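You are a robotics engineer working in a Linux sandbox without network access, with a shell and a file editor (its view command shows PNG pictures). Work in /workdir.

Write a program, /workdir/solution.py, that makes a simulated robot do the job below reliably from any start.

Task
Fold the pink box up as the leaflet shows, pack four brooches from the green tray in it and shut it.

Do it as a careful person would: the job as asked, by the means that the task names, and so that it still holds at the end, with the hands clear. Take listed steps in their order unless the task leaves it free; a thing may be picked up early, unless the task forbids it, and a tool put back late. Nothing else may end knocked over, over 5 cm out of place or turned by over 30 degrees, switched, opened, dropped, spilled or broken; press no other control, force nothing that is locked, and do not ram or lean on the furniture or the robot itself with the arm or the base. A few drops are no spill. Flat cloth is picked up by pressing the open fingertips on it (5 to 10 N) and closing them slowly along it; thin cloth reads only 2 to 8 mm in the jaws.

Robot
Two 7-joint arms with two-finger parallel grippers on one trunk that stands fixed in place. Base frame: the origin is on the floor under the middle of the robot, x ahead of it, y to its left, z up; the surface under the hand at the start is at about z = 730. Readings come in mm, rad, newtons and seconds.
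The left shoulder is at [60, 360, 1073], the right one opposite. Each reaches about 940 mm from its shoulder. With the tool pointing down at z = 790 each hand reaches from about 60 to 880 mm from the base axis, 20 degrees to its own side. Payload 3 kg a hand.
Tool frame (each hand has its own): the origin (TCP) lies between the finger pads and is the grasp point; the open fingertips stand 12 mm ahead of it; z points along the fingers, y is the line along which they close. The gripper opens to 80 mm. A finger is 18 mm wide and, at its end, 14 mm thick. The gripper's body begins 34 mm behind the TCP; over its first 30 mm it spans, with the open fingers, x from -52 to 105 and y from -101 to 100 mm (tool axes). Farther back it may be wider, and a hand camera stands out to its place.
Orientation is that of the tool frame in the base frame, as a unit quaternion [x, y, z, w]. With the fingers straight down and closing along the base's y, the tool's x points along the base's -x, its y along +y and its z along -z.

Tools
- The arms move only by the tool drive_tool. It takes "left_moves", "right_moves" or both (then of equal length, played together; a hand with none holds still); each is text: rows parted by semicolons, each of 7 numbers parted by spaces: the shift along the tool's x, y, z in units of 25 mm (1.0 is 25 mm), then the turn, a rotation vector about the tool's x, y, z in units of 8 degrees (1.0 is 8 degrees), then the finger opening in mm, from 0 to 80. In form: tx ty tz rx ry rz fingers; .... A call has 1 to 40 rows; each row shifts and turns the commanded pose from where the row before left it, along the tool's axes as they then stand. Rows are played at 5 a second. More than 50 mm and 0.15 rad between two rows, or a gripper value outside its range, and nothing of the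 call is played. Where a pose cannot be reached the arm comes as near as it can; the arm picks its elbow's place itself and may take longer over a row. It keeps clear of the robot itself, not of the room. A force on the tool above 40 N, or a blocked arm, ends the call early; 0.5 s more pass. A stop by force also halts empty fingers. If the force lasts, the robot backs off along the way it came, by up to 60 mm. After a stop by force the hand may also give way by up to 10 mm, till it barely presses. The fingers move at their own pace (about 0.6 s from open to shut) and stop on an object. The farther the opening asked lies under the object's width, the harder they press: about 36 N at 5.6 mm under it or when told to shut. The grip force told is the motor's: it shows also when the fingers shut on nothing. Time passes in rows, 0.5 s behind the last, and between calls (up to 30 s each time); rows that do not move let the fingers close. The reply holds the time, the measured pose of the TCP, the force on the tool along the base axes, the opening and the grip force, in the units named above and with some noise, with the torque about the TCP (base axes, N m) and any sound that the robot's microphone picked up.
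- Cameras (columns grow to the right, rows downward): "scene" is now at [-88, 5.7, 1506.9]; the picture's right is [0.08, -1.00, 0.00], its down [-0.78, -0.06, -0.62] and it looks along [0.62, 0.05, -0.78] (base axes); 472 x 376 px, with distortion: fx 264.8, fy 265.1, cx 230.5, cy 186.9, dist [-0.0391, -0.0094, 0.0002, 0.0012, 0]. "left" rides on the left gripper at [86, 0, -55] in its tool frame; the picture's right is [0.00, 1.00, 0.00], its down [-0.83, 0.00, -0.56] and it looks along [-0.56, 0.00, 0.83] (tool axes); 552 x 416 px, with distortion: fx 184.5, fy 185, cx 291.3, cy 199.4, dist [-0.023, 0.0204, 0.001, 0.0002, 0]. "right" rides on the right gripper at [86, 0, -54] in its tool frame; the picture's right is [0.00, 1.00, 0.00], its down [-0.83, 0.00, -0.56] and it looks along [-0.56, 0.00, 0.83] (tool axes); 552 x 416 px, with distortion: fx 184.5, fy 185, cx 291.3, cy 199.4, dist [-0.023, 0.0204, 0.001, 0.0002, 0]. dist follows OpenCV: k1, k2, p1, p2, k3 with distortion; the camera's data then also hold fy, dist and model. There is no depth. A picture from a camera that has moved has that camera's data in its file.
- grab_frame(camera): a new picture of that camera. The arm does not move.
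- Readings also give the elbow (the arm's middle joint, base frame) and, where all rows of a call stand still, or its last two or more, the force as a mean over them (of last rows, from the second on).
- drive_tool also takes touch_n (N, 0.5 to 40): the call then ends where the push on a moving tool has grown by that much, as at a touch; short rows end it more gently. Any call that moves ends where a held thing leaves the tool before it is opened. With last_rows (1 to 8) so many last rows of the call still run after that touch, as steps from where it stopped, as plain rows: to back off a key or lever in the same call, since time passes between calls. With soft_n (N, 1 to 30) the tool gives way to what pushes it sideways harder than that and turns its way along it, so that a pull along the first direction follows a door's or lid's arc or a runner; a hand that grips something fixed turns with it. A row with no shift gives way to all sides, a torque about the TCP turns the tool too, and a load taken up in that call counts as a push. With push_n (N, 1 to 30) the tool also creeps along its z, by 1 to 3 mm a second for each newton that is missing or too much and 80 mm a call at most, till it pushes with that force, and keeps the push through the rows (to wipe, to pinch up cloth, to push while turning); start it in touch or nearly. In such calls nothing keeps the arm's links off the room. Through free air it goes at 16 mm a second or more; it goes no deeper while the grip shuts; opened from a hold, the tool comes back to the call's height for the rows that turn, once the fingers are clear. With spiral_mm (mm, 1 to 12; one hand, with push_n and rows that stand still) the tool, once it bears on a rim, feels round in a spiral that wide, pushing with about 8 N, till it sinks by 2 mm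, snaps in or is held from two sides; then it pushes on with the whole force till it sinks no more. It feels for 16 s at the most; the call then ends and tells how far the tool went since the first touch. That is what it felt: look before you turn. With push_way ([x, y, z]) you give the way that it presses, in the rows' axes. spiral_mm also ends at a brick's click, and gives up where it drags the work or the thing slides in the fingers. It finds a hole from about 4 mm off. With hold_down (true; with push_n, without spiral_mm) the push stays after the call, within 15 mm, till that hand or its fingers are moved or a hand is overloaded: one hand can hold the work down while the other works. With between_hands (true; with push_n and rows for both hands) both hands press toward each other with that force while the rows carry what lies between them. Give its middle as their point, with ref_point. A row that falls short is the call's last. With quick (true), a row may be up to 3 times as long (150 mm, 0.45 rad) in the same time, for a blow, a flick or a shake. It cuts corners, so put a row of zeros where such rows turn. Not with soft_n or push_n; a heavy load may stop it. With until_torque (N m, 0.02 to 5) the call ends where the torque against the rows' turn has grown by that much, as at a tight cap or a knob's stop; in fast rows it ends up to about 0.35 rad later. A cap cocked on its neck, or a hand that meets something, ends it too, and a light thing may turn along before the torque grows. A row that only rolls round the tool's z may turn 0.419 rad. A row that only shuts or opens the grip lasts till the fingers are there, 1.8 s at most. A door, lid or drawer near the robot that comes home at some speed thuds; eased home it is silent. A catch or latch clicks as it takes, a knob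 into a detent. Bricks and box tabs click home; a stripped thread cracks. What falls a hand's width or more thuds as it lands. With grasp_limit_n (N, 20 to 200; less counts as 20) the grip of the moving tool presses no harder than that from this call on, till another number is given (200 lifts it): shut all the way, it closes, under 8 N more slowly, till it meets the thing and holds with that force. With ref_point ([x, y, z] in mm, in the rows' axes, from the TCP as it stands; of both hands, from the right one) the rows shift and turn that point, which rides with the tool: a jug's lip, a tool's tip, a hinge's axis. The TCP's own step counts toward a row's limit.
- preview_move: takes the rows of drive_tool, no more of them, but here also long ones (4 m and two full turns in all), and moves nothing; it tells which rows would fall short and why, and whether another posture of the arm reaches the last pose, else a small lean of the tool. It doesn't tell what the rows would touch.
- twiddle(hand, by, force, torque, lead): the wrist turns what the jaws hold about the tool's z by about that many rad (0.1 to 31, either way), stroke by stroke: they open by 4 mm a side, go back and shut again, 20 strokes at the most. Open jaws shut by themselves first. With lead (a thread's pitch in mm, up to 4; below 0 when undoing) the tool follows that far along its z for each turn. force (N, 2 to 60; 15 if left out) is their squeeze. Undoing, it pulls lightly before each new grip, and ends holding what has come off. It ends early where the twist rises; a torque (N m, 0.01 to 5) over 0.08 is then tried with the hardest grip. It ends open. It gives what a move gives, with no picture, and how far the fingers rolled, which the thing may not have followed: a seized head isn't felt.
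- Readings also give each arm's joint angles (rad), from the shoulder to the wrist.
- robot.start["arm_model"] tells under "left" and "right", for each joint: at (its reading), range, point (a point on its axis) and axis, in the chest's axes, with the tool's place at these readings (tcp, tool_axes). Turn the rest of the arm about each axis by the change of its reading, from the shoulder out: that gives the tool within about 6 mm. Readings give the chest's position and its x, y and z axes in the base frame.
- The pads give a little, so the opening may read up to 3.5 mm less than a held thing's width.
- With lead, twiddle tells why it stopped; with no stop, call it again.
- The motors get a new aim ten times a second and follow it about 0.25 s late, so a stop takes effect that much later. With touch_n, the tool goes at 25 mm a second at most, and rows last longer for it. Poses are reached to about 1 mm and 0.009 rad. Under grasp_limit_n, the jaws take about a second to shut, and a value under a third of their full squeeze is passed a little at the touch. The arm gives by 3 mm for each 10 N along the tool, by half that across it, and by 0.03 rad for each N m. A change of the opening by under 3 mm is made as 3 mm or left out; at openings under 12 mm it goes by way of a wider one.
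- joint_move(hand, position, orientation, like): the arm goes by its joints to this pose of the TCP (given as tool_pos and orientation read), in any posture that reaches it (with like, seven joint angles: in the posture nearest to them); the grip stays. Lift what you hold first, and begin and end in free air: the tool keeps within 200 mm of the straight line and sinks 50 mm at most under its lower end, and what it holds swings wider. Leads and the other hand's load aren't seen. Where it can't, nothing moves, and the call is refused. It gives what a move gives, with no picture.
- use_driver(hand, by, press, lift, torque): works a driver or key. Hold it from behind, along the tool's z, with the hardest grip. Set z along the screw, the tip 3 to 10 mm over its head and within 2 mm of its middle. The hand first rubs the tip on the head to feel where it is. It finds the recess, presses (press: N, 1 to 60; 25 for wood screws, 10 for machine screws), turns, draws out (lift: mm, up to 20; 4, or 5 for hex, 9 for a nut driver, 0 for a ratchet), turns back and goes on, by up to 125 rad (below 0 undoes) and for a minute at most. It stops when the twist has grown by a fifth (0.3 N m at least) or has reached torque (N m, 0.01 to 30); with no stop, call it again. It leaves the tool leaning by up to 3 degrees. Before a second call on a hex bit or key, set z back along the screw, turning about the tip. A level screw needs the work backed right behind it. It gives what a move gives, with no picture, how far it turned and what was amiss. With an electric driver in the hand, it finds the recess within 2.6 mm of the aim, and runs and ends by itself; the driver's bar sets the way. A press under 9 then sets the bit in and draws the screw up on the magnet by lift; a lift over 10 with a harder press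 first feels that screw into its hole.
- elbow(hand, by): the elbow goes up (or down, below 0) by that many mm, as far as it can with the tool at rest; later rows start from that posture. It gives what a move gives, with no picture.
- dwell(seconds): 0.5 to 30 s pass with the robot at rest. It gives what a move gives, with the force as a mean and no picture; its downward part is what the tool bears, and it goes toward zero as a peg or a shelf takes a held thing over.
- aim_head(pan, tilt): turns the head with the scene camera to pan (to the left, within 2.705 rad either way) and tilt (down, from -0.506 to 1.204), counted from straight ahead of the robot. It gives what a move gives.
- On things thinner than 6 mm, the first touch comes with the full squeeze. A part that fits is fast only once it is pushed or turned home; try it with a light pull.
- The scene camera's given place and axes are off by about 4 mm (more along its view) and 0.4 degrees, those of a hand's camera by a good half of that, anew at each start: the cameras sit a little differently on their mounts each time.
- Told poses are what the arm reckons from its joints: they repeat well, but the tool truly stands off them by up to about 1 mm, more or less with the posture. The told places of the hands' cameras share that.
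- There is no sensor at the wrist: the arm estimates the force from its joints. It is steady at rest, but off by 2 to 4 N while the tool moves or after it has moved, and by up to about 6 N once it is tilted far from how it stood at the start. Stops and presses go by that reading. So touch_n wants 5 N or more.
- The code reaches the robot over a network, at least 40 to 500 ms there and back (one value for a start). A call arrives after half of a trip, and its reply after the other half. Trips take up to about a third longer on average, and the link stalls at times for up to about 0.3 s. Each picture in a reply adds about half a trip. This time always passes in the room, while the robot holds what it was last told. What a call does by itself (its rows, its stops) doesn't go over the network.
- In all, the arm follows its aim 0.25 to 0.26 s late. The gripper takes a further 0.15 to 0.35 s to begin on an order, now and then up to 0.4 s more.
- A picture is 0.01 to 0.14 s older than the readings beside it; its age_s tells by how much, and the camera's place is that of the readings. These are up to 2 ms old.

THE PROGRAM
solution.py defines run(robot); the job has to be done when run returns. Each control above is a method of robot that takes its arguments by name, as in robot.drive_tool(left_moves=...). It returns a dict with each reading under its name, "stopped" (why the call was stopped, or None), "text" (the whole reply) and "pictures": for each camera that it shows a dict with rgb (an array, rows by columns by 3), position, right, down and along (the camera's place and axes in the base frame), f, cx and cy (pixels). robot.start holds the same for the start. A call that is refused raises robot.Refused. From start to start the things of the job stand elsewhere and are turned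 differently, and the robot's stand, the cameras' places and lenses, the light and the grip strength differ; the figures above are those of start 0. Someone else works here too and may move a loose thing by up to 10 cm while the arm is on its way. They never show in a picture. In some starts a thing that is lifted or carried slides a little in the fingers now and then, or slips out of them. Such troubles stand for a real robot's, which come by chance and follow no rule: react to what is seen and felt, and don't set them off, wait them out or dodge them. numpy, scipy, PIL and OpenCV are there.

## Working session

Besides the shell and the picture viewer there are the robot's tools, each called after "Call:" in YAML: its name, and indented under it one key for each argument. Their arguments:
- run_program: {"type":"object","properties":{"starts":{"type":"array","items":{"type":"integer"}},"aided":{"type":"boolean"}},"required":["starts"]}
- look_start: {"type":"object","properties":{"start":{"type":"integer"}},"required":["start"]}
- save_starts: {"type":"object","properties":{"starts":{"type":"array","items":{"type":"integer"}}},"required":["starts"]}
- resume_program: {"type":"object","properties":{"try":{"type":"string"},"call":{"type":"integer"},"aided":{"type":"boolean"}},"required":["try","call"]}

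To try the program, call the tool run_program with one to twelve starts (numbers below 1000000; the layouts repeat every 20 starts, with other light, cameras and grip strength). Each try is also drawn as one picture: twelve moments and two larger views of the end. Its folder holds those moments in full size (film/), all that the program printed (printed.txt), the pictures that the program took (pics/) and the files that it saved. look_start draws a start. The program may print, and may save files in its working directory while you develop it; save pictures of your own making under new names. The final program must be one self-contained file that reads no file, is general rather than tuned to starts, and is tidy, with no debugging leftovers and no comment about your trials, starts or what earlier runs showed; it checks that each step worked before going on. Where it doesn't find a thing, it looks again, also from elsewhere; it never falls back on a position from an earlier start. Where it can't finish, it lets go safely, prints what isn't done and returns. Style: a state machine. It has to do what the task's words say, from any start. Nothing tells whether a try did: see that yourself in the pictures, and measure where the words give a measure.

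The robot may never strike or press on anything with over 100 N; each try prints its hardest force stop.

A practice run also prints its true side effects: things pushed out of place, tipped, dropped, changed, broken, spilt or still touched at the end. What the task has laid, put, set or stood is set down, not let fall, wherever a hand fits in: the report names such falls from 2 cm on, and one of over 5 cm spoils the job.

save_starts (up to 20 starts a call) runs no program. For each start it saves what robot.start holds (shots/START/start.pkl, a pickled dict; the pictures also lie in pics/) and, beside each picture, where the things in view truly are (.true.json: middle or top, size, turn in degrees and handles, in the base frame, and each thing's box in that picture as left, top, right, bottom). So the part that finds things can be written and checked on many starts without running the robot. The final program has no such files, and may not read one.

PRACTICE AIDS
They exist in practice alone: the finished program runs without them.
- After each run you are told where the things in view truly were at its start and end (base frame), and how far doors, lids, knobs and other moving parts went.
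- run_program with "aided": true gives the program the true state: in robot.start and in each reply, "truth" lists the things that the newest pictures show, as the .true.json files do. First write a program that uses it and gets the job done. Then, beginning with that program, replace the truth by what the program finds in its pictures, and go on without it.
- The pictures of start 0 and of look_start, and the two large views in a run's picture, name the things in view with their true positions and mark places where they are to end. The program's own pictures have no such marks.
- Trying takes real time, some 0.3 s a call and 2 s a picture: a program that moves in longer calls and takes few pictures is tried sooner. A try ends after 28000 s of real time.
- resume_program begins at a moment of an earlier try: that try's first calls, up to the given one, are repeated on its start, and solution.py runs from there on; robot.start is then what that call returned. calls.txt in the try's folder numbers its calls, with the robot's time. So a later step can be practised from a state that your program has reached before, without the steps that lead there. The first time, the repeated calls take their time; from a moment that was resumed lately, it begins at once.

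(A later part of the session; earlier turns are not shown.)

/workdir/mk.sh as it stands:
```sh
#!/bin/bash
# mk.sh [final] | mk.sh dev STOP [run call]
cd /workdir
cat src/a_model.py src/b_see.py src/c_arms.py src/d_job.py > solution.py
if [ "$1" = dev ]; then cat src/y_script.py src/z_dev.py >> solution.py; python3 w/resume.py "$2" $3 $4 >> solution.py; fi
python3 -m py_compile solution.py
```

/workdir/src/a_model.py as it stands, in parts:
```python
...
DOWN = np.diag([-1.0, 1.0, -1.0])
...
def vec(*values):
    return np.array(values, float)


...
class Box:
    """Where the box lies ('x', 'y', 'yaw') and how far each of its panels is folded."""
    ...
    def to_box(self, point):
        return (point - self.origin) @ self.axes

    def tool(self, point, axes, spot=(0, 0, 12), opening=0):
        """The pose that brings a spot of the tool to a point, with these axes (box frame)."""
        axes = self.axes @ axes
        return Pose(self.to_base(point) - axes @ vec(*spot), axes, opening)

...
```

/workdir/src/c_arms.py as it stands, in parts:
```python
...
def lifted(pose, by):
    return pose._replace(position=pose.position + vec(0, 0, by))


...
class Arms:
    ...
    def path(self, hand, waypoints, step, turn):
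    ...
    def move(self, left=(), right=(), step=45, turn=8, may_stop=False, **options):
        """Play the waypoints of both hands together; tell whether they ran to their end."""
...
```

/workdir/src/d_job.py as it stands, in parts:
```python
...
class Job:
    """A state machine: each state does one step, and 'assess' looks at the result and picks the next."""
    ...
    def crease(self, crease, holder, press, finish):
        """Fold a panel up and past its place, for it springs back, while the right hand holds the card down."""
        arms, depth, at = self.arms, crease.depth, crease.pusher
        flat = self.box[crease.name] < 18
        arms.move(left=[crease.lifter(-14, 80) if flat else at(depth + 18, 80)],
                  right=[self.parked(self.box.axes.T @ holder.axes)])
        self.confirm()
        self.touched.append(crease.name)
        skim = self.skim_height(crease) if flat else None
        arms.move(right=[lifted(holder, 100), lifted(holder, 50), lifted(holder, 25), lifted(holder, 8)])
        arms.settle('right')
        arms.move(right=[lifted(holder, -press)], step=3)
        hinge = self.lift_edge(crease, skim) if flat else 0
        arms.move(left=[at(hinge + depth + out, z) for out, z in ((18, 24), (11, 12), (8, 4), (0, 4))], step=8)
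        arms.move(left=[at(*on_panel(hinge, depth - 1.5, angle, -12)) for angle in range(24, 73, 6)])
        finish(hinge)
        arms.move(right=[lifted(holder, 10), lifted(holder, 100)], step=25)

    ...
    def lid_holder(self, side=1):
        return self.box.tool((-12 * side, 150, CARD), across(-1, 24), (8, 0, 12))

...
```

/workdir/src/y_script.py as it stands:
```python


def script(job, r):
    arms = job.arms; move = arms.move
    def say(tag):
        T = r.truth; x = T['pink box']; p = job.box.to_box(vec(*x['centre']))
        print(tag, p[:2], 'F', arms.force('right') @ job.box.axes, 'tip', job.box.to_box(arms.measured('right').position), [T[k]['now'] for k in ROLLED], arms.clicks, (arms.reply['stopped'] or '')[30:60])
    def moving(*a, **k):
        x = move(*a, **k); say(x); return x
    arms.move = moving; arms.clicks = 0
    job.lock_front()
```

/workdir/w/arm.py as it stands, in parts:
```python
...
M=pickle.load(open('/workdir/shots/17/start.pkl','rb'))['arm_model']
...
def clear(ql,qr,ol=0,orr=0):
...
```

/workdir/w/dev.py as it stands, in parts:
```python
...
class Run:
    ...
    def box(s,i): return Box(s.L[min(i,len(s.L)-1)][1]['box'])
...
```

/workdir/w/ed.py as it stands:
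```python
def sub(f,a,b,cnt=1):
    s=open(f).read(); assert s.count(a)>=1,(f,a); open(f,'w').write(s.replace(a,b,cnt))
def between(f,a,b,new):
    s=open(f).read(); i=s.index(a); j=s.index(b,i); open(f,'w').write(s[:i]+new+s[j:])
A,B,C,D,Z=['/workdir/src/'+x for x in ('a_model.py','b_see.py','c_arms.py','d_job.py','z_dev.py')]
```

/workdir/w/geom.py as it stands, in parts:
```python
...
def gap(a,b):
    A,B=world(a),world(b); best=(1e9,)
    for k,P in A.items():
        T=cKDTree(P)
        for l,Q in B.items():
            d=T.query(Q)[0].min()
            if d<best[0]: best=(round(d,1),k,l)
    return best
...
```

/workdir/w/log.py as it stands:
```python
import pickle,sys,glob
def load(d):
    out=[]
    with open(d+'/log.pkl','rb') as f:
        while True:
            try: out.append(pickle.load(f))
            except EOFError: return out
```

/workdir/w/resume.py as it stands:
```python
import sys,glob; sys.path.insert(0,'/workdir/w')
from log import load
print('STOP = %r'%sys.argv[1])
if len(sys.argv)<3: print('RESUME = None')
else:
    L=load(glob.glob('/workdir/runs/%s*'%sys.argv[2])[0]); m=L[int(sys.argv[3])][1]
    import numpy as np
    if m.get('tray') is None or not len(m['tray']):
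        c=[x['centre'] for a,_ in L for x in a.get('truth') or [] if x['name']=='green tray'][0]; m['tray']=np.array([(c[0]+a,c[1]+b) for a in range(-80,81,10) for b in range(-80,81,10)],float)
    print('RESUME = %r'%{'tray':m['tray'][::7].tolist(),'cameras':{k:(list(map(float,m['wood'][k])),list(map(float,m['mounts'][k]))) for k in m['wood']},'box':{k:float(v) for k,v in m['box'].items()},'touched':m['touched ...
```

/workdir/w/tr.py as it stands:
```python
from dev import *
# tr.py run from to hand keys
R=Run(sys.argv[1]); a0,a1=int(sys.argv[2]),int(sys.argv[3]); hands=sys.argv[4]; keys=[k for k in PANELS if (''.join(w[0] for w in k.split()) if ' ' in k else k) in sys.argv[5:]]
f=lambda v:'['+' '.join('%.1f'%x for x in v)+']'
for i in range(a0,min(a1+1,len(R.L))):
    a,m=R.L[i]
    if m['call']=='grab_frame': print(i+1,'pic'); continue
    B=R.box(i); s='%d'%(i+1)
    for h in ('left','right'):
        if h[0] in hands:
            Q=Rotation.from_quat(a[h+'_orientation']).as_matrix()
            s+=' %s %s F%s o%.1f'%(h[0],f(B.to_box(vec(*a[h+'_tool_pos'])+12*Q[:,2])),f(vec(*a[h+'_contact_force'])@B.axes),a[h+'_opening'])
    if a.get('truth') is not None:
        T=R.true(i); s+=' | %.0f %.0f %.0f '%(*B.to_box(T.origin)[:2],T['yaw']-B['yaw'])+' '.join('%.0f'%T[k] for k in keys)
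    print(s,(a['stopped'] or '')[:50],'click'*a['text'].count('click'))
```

```bash
cd /workdir/w && cat > /tmp/q.py <<'E'
import sys; sys.path.insert(0,'/workdir/w')
from dev import *
R=Run('061_start8')
for i in (231,242,297,298,299):
    a,m=R.L[i]
    if 'left_elbow' in a: print(i+1,a['left_elbow'],a['right_elbow'],a['left_joint angles'],a['right_joint angles']); print(a['text'][:600] if i==231 else '')
for r in ('061_start1','061_start13','061_start2','061_start5','061_start6','061_start9'):
    R=Run(r)
    for i,(a,m) in enumerate(R.L):
        if 'left_opening' in a and m['box']:
            B=Box(m['box']); p=B.to_box(vec(*a['left_tool_pos'])); q=B.to_box(vec(*a['right_tool_pos']))
            if abs(p[1]-302)<5 and abs(p[0]-40)<3 and q[1]>0: print(r,i+1,B['x'],B['y'],a['left_elbow'],a['right_elbow'],a['left_joint angles'],a['right_joint angles']); break
E
python3 /tmp/q.py; cat arm.py | head -50; cat geom.py | head -40
```

```text
232 [282.0, 337.0, 1311.9] [265.1, -183.9, 1256.8] [0.182, 0.499, -0.213, 2.424, 0.421, 0.253, -0.426] [0.595, 0.731, 0.375, 1.777, 0.066, 0.347, -0.78]
t: 451.5
left_tool_pos: [528.1, 409.1, 750.4]
left_orientation: [0.006, 1.0, -0.001, -0.002]
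left_contact_force: [1.1, 0.0, -1.5]
left_moment: [-0.14, 0.19, -0.16]
left_opening: 0.0
left_grip_force: 28.9
left_joint angles: [0.182, 0.499, -0.213, 2.424, 0.421, 0.253, -0.426]
left_elbow: [282.0, 337.0, 1311.9]
right_tool_pos: [473.7, 228.6, 849.9]
right_orientation: [-0.689, 0.695, 0.146, 0.147]
right_contact_force: [-0.4, 1.6, 1.3]
right_moment: [-0.17, -0.11, 0.03]
right_opening: 0.0
right_grip_force: 27.4
right_joint angles: [0.595, 0.731, 0.375, 1.777, 0.066, 0.347, -0.78]
right_elbow: [265.
243 [282.0, 326.0, 1310.1] [248.9, -173.0, 1261.9] [0.246, 0.51, -0.264, 2.419, 0.506, 0.262, -0.489] [0.696, 0.705, 0.271, 1.78, 0.258, 0.361, -0.913]

298 [242.8, 539.1, 1276.1] [141.1, -308.9, 1385.1] [2.15, -0.696, -2.41, 2.346, -1.1, 0.497, 0.646] [0.73, 0.044, -0.201, 2.555, 0.88, 0.478, -1.808]

299 [242.8, 539.1, 1276.1] [216.9, -100.2, 1194.0] [2.152, -0.696, -2.41, 2.346, -1.101, 0.497, 0.648] [1.049, 0.935, -0.079, 1.574, 0.815, 0.38, -1.272]

300 [242.8, 539.1, 1276.1] [220.1, -98.8, 1187.9] [2.152, -0.696, -2.41, 2.346, -1.101, 0.497, 0.648] [1.038, 0.956, -0.065, 1.56, 0.817, 0.368, -1.279]

061_start1 285 433.44624872246067 115.6246313594681 [255.1, 437.1, 1323.7] [237.0, -115.0, 1194.8] [-0.449, 0.445, 0.19, 2.576, -0.602, 0.157, -1.244] [0.897, 0.935, 0.182, 1.66, 0.389, 0.215, -0.962]
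061_start13 239 434.0418870506696 147.90254156850656 [231.0, 507.0, 1309.1] [245.0, -110.0, 1172.0] [-0.88, 0.529, 0.48, 2.505, -0.993, 0.284, -1.051] [0.874, 1.012, 0.223, 1.527, 0.171, 0.269, -0.77]
061_start2 246 477.9718123731734 93.04773603876176 [260.0, 487.1, 1298.0] [287.0, -152.9, 1182.8] [-0.735, 0.581, 0.511, 2.402, -0.915, 0.353, -0.981] [0.648, 0.984, 0.347, 1.639, 0.002, 0.232, -0.768]
061_start5 262 438.8705198819442 92.2894957374438 [252.2, 461.1, 1317.0] [274.1, -147.9, 1198.8] [-0.62, 0.483, 0.365, 2.543, -0.895, 0.216, -0.965] [0.688, 0.932, 0.342, 1.754, 0.002, 0.159, -0.731]
061_start6 236 438.6258515497382 91.33979347789801 [252.2, 470.0, 1313.0] [283.0, -155.1, 1196.0] [-0.67, 0.503, 0.415, 2.525, -0.916, 0.241, -0.969] [0.641, 0.946, 0.377, 1.749, -0.134, 0.164, -0.621]
061_start9 246 432.8275158843534 92.04893639189018 [242.9, 492.1, 1309.2] [284.0, -155.9, 1195.0] [-0.813, 0.534, 0.534, 2.522, -1.054, 0.304, -0.88] [0.635, 0.948, 0.384, 1.759, -0.195, 0.154, -0.559]
import numpy as np,pickle,sys
sys.path.insert(0,'/workdir/w')
from scipy.spatial.transform import Rotation as Rot
from scipy.spatial import cKDTree
import geom
M=pickle.load(open('/workdir/shots/17/start.pkl','rb'))['arm_model']
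CH=np.array([0,0,1073.1])
def fk(h,q):
    m=M[h]; P=np.array(m['point'],float); A=np.array(m['axis'],float); A/=np.linalg.norm(A,axis=1)[:,None]
    t=np.array(m['tcp'],float); T=np.array(m['tool_axes'],float).T
    for i in range(7):
        R=Rot.from_rotvec(A[i]*(q[i]-m['at'][i])).as_matrix()
        P[i+1:]=(P[i+1:]-P[i])@R.T+P[i]; A[i+1:]=A[i+1:]@R.T; t=R@(t-P[i])+P[i]; T=R@T
    return P+CH,A,t+CH,T
def spheres(h,q):
    P,A,t,T=fk(h,q); s=1 if h=='right' else -1
    out=[]
    def cap(n,a,b,r):
        for k in np.linspace(0,1,max(2,int(np.linalg.norm(b-a)/15))): out.append((n,a+(b-a)*k,r))
    W=P[4]; ax5=A[4]*(1 if h=='right' else -1); y=A[5]*s
    cap('upper',P[1],P[2],62); cap('elbow',P[3]-60*A[3],P[3]+60*A[3],58)
    cap('fore',W-384*ax5,W-220*ax5,58)
    cap('beam',W-220*ax5+45*y,W-130*ax5+85*y,30);cap('beam',W-130*ax5+85*y,W+90*y,30)
    cap('house',W+20*y,W+82*y,48); cap('l6',W,W,50)
    z=T[:,2]; F=t-207*z
    cap('l6',W,F,46); cap('l7',F-35*z,F+70*z,46)
    return out,(t,T)
def clear(ql,qr,ol=0,orr=0):
    L,pl=spheres('left',ql); R,pr=spheres('right',qr)
    def arr(S,p,o):
        W=geom.world((*p,o)); W.pop('wrist')
        n=[s[0] for s in S]; c=[s[1] for s in S]; r=[s[2] for s in S]
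        for k,P in W.items():
            P=P[::5]; n+=[k]*len(P); c+=list(P); r+=[0]*len(P)
        return n,np.array(c),np.array(r)
    a,b=arr(L,pl,ol),arr(R,pr,orr)
    from scipy.spatial.distance import cdist
    D=cdist(a[1],b[1])-a[2][:,None]-b[2][None]
    i,j=np.unravel_index(D.argmin(),D.shape)
    return round(float(D[i,j])),a[0][i],b[0][j]
if __name__=='__main__':
    from log import load
    lim=float(sys.argv[2]) if len(sys.argv)>2 else 30
    for i,(r,c) in enumerate(load(sys.argv[1])):
        if "left_opening" not in r: continue
        g=clear(r['left_joint angles'],r['right_joint angles'],r['left_opening'],r['right_opening'])
        if g[0]<lim or r['stopped']: print(i,r['t'],g,np.round(r['left_tool_pos']),np.round(r['right_tool_pos']),(r['stopped'] or '')[:60])
import numpy as np
from scipy.spatial import cKDTree
def loft(levels,step=4):
    P=[]
    zs=[l[0] for l in levels]
    for z in np.arange(zs[0],zs[-1]+0.01,step):
        x0,x1,y0,y1=[np.interp(z,zs,[l[i] for l in levels]) for i in (1,2,3,4)]
        xs=np.linspace(x0,x1,int((x1-x0)/step)+2); ys=np.linspace(y0,y1,int((y1-y0)/step)+2)
        if z==zs[0] or z+step>zs[-1]: P+=[(x,y,-z) for x in xs for y in ys]
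        else: P+=[(x,y,-z) for x in xs for y in (y0,y1)]+[(x,y,-z) for x in (x0,x1) for y in ys]
    return np.array(P)
def parts(o):
    h=o/2
    th=np.linspace(0,2*np.pi,60)
    d={'f+':loft([(-12,-9,9,h,h+14),(34,-10,10,h,h+26)],3),'f-':loft([(-12,-9,9,-h-14,-h),(34,-10,10,-h-26,-h)],3),
       'body':loft([(34,-16,16,-88,88),(48,-22,22,-102,102),(85,-31,31,-102,102),(112,-31,31,-95,95)]),
       'cam':loft([(44,80,95,-18,18),(70,72,108,-18,18),(85,82,92,-18,18)]),
       'mount':np.array([(x,0,-np.interp(x,[25,85],[92,68])) for x in np.arange(25,85,4)]),
       'block':loft([(42,-52,-29,-15,15),(85,-52,-29,-15,15)]),
       'wrist':np.array([(45*np.cos(t),45*np.sin(t),-z) for t in th for z in np.arange(112,260,5)])}
    return d
def world(pose): 
    p,R,o=pose; return {k:P@R.T+p for k,P in parts(o).items()}
def gap(a,b):
    A,B=world(a),world(b); best=(1e9,)
    for k,P in A.items():
        T=cKDTree(P)
        for l,Q in B.items():
            d=T.query(Q)[0].min()
            if d<best[0]: best=(round(d,1),k,l)
    return best
def low(a):
    A=world(a); return {k:round(P[:,2].min()-730,1) for k,P in A.items() if k in('body','cam','block','f+','f-')}
```

```bash
cd /workdir && for s in 8 1 13 2 5 6 9; do echo == $s; python3 w/arm.py runs/061_start$s 28 | cut -c1-150 | head -12; done
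```

```text
== 8
45 83.6 (23, 'body', 'body') [614. 228. 784.] [466. 152. 747.] 
49 97.7 (22, 'body', 'body') [547. 253. 766.] [467. 153. 747.] 
61 122.3 (17, 'house', 'house') [337. 212. 753.] [522. 155. 757.] 
62 124.5 (19, 'house', 'house') [336. 212. 753.] [522. 156. 747.] 
63 126.4 (17, 'house', 'house') [338. 212. 746.] [522. 156. 747.] 
64 127.5 (16, 'house', 'house') [340. 212. 745.] [522. 156. 747.] 
65 128.6 (17, 'house', 'house') [343. 212. 745.] [522. 156. 747.] 
66 129.5 (16, 'house', 'house') [344. 212. 746.] [523. 156. 747.] 
67 130.6 (16, 'house', 'house') [346. 212. 746.] [523. 156. 747.] 
68 131.7 (16, 'house', 'house') [348. 212. 745.] [523. 156. 747.] 
69 132.8 (16, 'house', 'house') [349. 213. 745.] [524. 156. 747.] 
70 133.8 (15, 'house', 'house') [350. 213. 745.] [524. 156. 747.] 
== 1
44 77.1 (23, 'body', 'body') [583. 270. 784.] [429. 207. 748.] 
48 90.8 (22, 'body', 'body') [517. 301. 766.] [430. 208. 748.] 
70 127.5 (18, 'body', 'body') [338. 278. 783.] [488. 207. 748.] 
74 141.2 (23, 'body', 'body') [406. 306. 763.] [488. 208. 748.] 
86 168.0 (17, 'block', 'block') [544. 290. 764.] [545. 206. 757.] 
87 169.6 (17, 'block', 'block') [544. 290. 764.] [534. 206. 756.] 
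88 170.8 (17, 'block', 'block') [544. 290. 764.] [544. 206. 756.] 
100 193.0 (17, 'block', 'block') [549. 298. 758.] [542. 215. 764.] 
101 194.4 (17, 'block', 'block') [543. 298. 758.] [542. 215. 764.] 
102 196.1 (18, 'block', 'block') [549. 299. 758.] [542. 215. 764.] 
114 219.2 (17, 'block', 'block') [382. 296. 764.] [373. 212. 757.] 
115 220.8 (17, 'block', 'block') [382. 296. 764.] [383. 211. 757.] 
== 13
45 81.2 (22, 'body', 'body') [585. 324. 784.] [438. 247. 747.] 
49 95.3 (23, 'body', 'body') [517. 349. 765.] [438. 248. 747.] 
71 136.5 (22, 'body', 'body') [340. 308. 782.] [496. 251. 748.] 
75 150.7 (24, 'body', 'body') [405. 342. 763.] [497. 252. 748.] 
87 177.4 (19, 'block', 'block') [545. 339. 764.] [554. 253. 756.] 
88 179.2 (18, 'block', 'block') [545. 339. 764.] [544. 253. 756.] 
89 180.5 (19, 'block', 'block') [545. 339. 764.] [553. 253. 756.] 
101 203.9 (18, 'block', 'block') [548. 347. 757.] [550. 262. 764.] 
102 205.5 (17, 'block', 'block') [542. 346. 757.] [550. 262. 764.] 
103 206.8 (18, 'block', 'block') [548. 348. 757.] [550. 262. 764.] 
115 230.8 (18, 'block', 'block') [381. 326. 765.] [382. 242. 757.] 
116 232.5 (18, 'block', 'block') [381. 326. 765.] [393. 243. 758.] 
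== 2
45 77.3 (22, 'body', 'body') [603. 185. 784.] [452. 118. 747.] 
49 91.2 (22, 'body', 'body') [536. 214. 764.] [452. 119. 747.] 
71 127.7 (20, 'body', 'body') [358. 186. 783.] [510. 120. 747.] 
75 141.4 (23, 'body', 'body') [425. 216. 762.] [510. 120. 747.] 
87 165.9 (16, 'block', 'block') [565. 202. 764.] [568. 119. 757.] 
88 168.0 (16, 'block', 'block') [565. 202. 764.] [558. 119. 756.] 
89 169.8 (17, 'block', 'block') [565. 202. 764.] [568. 119. 758.] 
101 191.6 (18, 'block', 'block') [570. 212. 757.] [565. 127. 764.] 
102 193.0 (16, 'block', 'block') [564. 211. 757.] [565. 128. 764.] 
103 194.7 (18, 'block', 'block') [570. 212. 758.] [565. 127. 764.] 
115 218.6 (18, 'block', 'block') [403. 205. 763.] [397. 120. 757.] 
116 220.2 (17, 'block', 'block') [403. 205. 763.] [407. 121. 758.] 
== 5
65 118.2 (23, 'body', 'body') [586. 200. 784.] [437. 123. 747.] 
69 132.7 (23, 'body', 'body') [517. 226. 766.] [437. 123. 747.] 
91 173.9 (20, 'body', 'body') [340. 185. 782.] [496. 126. 747.] 
95 188.4 (23, 'body', 'body') [406. 218. 764.] [496. 127. 747.] 
107 215.1 (18, 'block', 'block') [545. 213. 764.] [554. 129. 756.] 
108 216.9 (17, 'block', 'block') [545. 213. 764.] [544. 129. 757.] 
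109 218.4 (17, 'block', 'block') [545. 213. 764.] [554. 128. 757.] 
121 242.9 (17, 'block', 'block') [548. 220. 758.] [548. 137. 764.] 
122 244.6 (15, 'block', 'block') [542. 220. 757.] [549. 136. 764.] 
123 246.5 (16, 'block', 'block') [548. 220. 758.] [548. 137. 764.] 
135 272.0 (16, 'block', 'block') [380. 200. 764.] [382. 117. 757.] 
136 273.8 (16, 'block', 'block') [380. 200. 764.] [392. 118. 757.] 
== 6
46 92.9 (21, 'body', 'body') [579. 186. 783.] [430. 116. 747.] 
50 107.8 (23, 'body', 'body') [511. 214. 765.] [430. 117. 748.] 
70 149.1 (21, 'body', 'body') [332. 182. 782.] [487. 118. 747.] 
74 164.1 (23, 'body', 'body') [399. 213. 763.] [488. 118. 748.] 
86 192.3 (16, 'block', 'block') [538. 203. 764.] [546. 119. 757.] 
87 194.3 (17, 'block', 'block') [538. 203. 764.] [535. 119. 758.] 
88 196.3 (16, 'block', 'block') [538. 203. 764.] [545. 119. 757.] 
100 222.7 (17, 'block', 'block') [543. 211. 758.] [540. 127. 764.] 
101 224.4 (16, 'block', 'block') [536. 210. 757.] [540. 127. 764.] 
102 226.5 (17, 'block', 'block') [543. 211. 757.] [540. 127. 764.] 
114 252.7 (18, 'block', 'block') [375. 201. 764.] [371. 116. 757.] 
115 254.6 (17, 'block', 'block') [375. 201. 764.] [382. 117. 757.] 
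== 9
51 96.6 (21, 'body', 'body') [584. 189. 784.] [434. 119. 747.] 
55 111.2 (24, 'body', 'body') [516. 217. 764.] [434. 120. 747.] 
75 150.8 (23, 'body', 'body') [336. 186. 783.] [492. 121. 747.] 
79 165.4 (23, 'body', 'body') [404. 217. 762.] [492. 122. 747.] 
92 193.3 (17, 'block', 'block') [544. 206. 764.] [549. 122. 756.] 
93 195.2 (18, 'block', 'block') [544. 206. 764.] [540. 122. 757.] 
94 197.2 (17, 'block', 'block') [544. 206. 764.] [550. 122. 757.] 
106 222.2 (17, 'block', 'block') [550. 213. 757.] [546. 130. 765.] 
107 223.9 (17, 'block', 'block') [544. 213. 757.] [546. 130. 765.] 
108 225.8 (18, 'block', 'block') [550. 213. 757.] [546. 130. 764.] 
121 251.6 (18, 'block', 'block') [384. 205. 765.] [379. 121. 757.] 
122 253.5 (16, 'block', 'block') [384. 205. 765.] [389. 121. 757.] 
```

```bash
cd /workdir/w && cat > /tmp/q.py <<'E'
import sys; sys.path.insert(0,'/workdir/w')
from dev import *
import arm
for r in sys.argv[1:]:
    R=Run(r); s=r+' '; g=[]
    for i,(a,m) in enumerate(R.L):
        if m['call']=='elbow': s+='E'
        if 'left_opening' in a and m['box']:
            B=Box(m['box']); p=B.to_box(vec(*a['left_tool_pos']))
            if abs(p[2]-222)<3 and abs(p[0])<3 and p[1]<200: s+='%.0f '%a['left_elbow'][1]
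            if np.linalg.norm(vec(*a['left_tool_pos'])-a['right_tool_pos'])<300:
                c=arm.clear(a['left_joint angles'],a['right_joint angles'],a['left_opening'],a['right_opening'])
                if c[0]<30 and ('house' in c or 'beam' in c or 'fore' in c): g.append((i+1,)+c)
    print(s); 
    import itertools
    for k,grp in itertools.groupby(g,key=lambda x:(x[0]//25,x[2],x[3])):
        grp=list(grp); print('    ',min(grp,key=lambda x:x[1]),len(grp),end='')
    print()
E
python3 /tmp/q.py 061_start8 061_start1 061_start13 061_start2 061_start5 061_start6 061_start9 060_start0 060_start4 060_start7 060_start10 060_start16
```

```text
061_start8 239 281 360 360 360 356 352 350 351 360 384 362 365 362 363 369 378 386 411 246 E310 517 455 455 454 452 450 449 493 
     (71, 15, 'house', 'house') 11     (232, 8, 'house', 'block') 2     (254, 8, 'house', 'block') 2     (287, 8, 'house', 'block') 3
061_start1 364 361 343 338 345 340 342 335 340 354 367 368 350 349 347 351 287 270 E287 293 290 292 291 358 
     (266, 25, 'house', 'house') 1
061_start13 358 354 353 355 361 354 358 354 357 315 331 300 303 306 218 E294 283 279 E298 302 302 303 371 

061_start2 338 342 326 323 325 309 310 300 303 325 316 314 314 310 260 E276 246 E269 272 E304 308 309 310 328 

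061_start5 282 326 327 331 329 332 335 324 326 316 316 331 329 324 324 323 248 E295 290 292 293 294 291 348 

061_start6 340 336 329 328 330 319 321 309 315 329 328 320 320 319 247 E296 287 289 294 295 297 333 
     (351, 6, 'house', 'house') 1
061_start9 338 341 309 324 274 E292 303 271 E289 289 263 E287 292 319 314 294 295 294 220 E285 277 E296 299 301 301 300 303 334 
     (368, 12, 'house', 'house') 1
060_start0 335 360 352 349 354 343 345 339 343 357 366 354 357 357 297 289 291 291 291 289 348 
     (142, 24, 'house', 'body') 1
060_start4 343 341 334 329 334 328 327 320 322 337 340 327 329 330 245 E295 288 290 291 289 289 335 
     (143, 18, 'house', 'body') 2     (349, 12, 'house', 'house') 1
060_start7 281 291 291 282 292 333 329 331 324 324 314 320 333 329 320 318 320 319 240 E331 318 319 320 321 322 320 355 
     (158, 17, 'house', 'body') 2
060_start10 337 342 344 342 344 344 344 344 342 362 341 341 341 342 330 329 331 329 328 313 
     (56, 26, 'house', 'house') 9     (133, 27, 'house', 'body') 1
060_start16 341 338 335 335 341 335 336 326 333 301 303 272 E296 300 298 218 E333 320 323 321 326 324 367 
     (142, 27, 'house', 'body') 1
```

```bash
cd /workdir/w && cat > /tmp/q.py <<'E'
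import sys; sys.path.insert(0,'/workdir/w')
from dev import *
import arm, gap
R=Run('061_start8'); J=Job.__new__(Job)
for i in (231,242):
    a,m=R.L[i]; J.box=Box(m['box'])
    for dv in (0,-10):
        s=''
        for h in (100,80,65,50,25,0):
            p=lifted(J.lid_holder(),h); p=p._replace(position=p.position+J.box.axes[:,1]*dv)
            qr=gap.ik('right',a['right_joint angles'],p)
            ql=a['left_joint angles']
            s+=str(arm.clear(ql,qr))
        print(i,dv,s)
    ql=gap.ik('left',a['left_joint angles'],J.box.tool((40,254,45),DOWN,(0,-14,12))); qr=gap.ik('right',a['right_joint angles'],J.lid_holder())
    print(arm.clear(ql,qr))
print(arm.M['left']['range'])
E
python3 /tmp/q.py
```

```text
231 0 (-6, 'house', 'block')(5, 'house', 'block')(16, 'house', 'block')(21, 'house', 'l7')(31, 'house', 'l7')(35, 'body', 'block')
231 -10 (4, 'house', 'block')(13, 'house', 'block')(23, 'house', 'block')(31, 'house', 'l7')(40, 'house', 'l7')(44, 'body', 'block')
(14, 'body', 'block')
242 0 (-8, 'house', 'block')(4, 'house', 'block')(15, 'house', 'block')(19, 'house', 'l7')(29, 'house', 'l7')(35, 'body', 'block')
242 -10 (1, 'house', 'block')(11, 'house', 'block')(21, 'house', 'block')(29, 'house', 'l7')(38, 'house', 'l7')(45, 'body', 'block')
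(14, 'body', 'block')
[[-2.86234, 2.86234], [-1.72788, 1.72788], [-2.86234, 2.86234], [0.10472, 3.03687], [-2.86234, 2.86234], [-0.57596, 3.12414], [-3.64774, 2.07694]]
```

```bash
cd /workdir && cat > /tmp/e.py <<'E'
import sys; sys.path.insert(0,'/workdir/w')
from ed import *
sub(D,"arms.move(right=[lifted(holder, 100), lifted(holder, 50), lifted(holder, 25), lifted(holder, 8)])","arms.move(right=[lifted(holder, height) for height in (55, 40, 25, 8)])")
sub(D,"arms.move(right=[lifted(holder, 10), lifted(holder, 100)], step=25)","arms.move(right=[lifted(holder, 10), lifted(holder, 70)], step=25)")
E
python3 /tmp/e.py; cd w; python3 tr.py 061_start6 349 353 lr;  python3 tr.py 061_start9 366 369 lr; python3 tr.py 060_start4 347 350 lr; tail -5 ../runs/061_start6/dev.txt | cut -c1-80; cd ..;  python3 w/arm.py runs/061_start6 28 | tail -12
```

```text
350 l [5.4 40.3 62.8] F[-1.0 0.7 0.7] o79.8 r [-54.7 -57.8 83.9] F[1.0 -1.3 1.0] o80.1 | 1 -2 -0   
351 l [5.9 35.9 53.7] F[1.8 2.3 0.9] o80.1 r [-55.1 -64.4 56.0] F[0.6 0.1 0.3] o80.1 | 0 1 -2   
352 l [5.7 35.4 53.6] F[2.1 -0.1 -0.5] o80.1 r [-55.7 -147.3 94.9] F[0.5 1.8 0.0] o80.1 | 0 -1 -2   
353 l [6.1 33.1 44.9] F[-0.3 0.1 3.4] o79.8 r [-55.7 -147.2 94.8] F[0.4 1.7 0.1] o80.1 | 1 -2 -2   
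354 l [5.4 53.3 113.3] F[0.1 -1.2 -3.5] o80.1 r [-55.6 -147.2 94.7] F[0.4 1.7 0.1] o80.1 | 1 -2 -2   
367 l [5.7 40.3 62.3] F[-0.7 3.8 2.5] o79.6 r [-54.2 -58.0 84.4] F[-2.2 -1.9 2.1] o79.6 | -0 -2 -0   
368 l [6.2 35.5 52.7] F[-0.3 4.7 1.5] o80.0 r [-54.4 -65.4 56.6] F[-1.6 -1.3 1.7] o79.6 | -0 -1 -1   
369 l [6.2 35.5 52.8] F[-0.5 1.5 1.5] o80.0 r [-54.6 -147.5 95.0] F[-0.6 1.3 0.3] o79.6 | -0 -2 -1   
370 l [6.3 32.6 45.9] F[-1.9 2.1 7.5] o79.6 r [-54.6 -147.7 95.0] F[-0.8 1.0 0.5] o79.6 | 1 -3 -1   
348 l [6.7 41.0 63.0] F[-0.4 1.7 -0.4] o79.9 r [-54.8 -58.6 84.4] F[1.1 -5.3 -1.9] o80.1 | 0 0 -0   
349 l [7.2 35.9 53.6] F[-0.1 3.4 0.0] o80.1 r [-54.6 -65.4 55.8] F[0.5 -6.0 -1.1] o80.1 | 1 1 -1   
350 l [7.1 35.5 53.6] F[-0.6 1.0 0.2] o79.9 r [-55.2 -147.7 95.1] F[0.8 1.9 -0.7] o80.1 | 1 -2 -1   
351 l [7.0 34.2 45.4] F[1.4 0.3 3.5] o80.1 r [-55.1 -147.5 95.0] F[1.0 1.7 -1.3] o80.1 | 1 -2 -1   
[340 t730] shut_lid m0.0 a0.90 true 440 91 y-1 err -0.5 -0.5 0.1 | fw 90/90 wt 9
    packed [[0.0, -21.0], [1.0, 32.0], [43.0, 6.0], [-44.0, 7.0]]
[358 t778] None m0.1 a0.93 true 440 89 y-3 err 0.1 -0.3 0.2 | fw 90/90 wt 90/79 
    packed [[0.0, -21.0], [1.0, 32.0], [43.0, 6.0], [-44.0, 7.0]]
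{'scene': array([0., 0., 0., 0., 0., 0.]), 'right': array([-0.3,  2.1,  3.9,  0.
115 254.6 (17, 'block', 'block') [375. 201. 764.] [382. 117. 757.] 
116 256.1 (18, 'block', 'block') [375. 201. 764.] [371. 116. 757.] 
128 282.3 (16, 'block', 'block') [371. 209. 758.] [376. 126. 764.] 
129 284.5 (17, 'block', 'block') [377. 209. 757.] [376. 126. 764.] 
130 286.5 (16, 'block', 'block') [371. 210. 757.] [376. 126. 764.] 
230 506.5 (26, 'body', 'block') [478. 400. 743.] [427. 244. 748.] 
231 507.6 (25, 'body', 'block') [479. 399. 743.] [427. 244. 748.] 
232 508.7 (25, 'body', 'block') [479. 399. 743.] [427. 244. 748.] 
233 512.2 (21, 'body', 'block') [480. 382. 775.] [428. 244. 748.] 
293 645.2 (161, 'house', 'beam') [444. 391. 952.] [440.  68. 753.] stopped in row 6 (right hand): the force on the tool changed
313 682.7 (136, 'house', 'beam') [444. 390. 952.] [484.  94. 753.] stopped in row 6 (right hand): the force on the tool changed
350 763.5 (6, 'house', 'house') [446. 130. 795.] [383.  21. 796.] 
```

```bash
cd /workdir && ./mk.sh dev '' && python3 w/fake.py 5 2>&1 | tail -3
```

```text
The box is folded, packed and shut.
press_tabs*3
```

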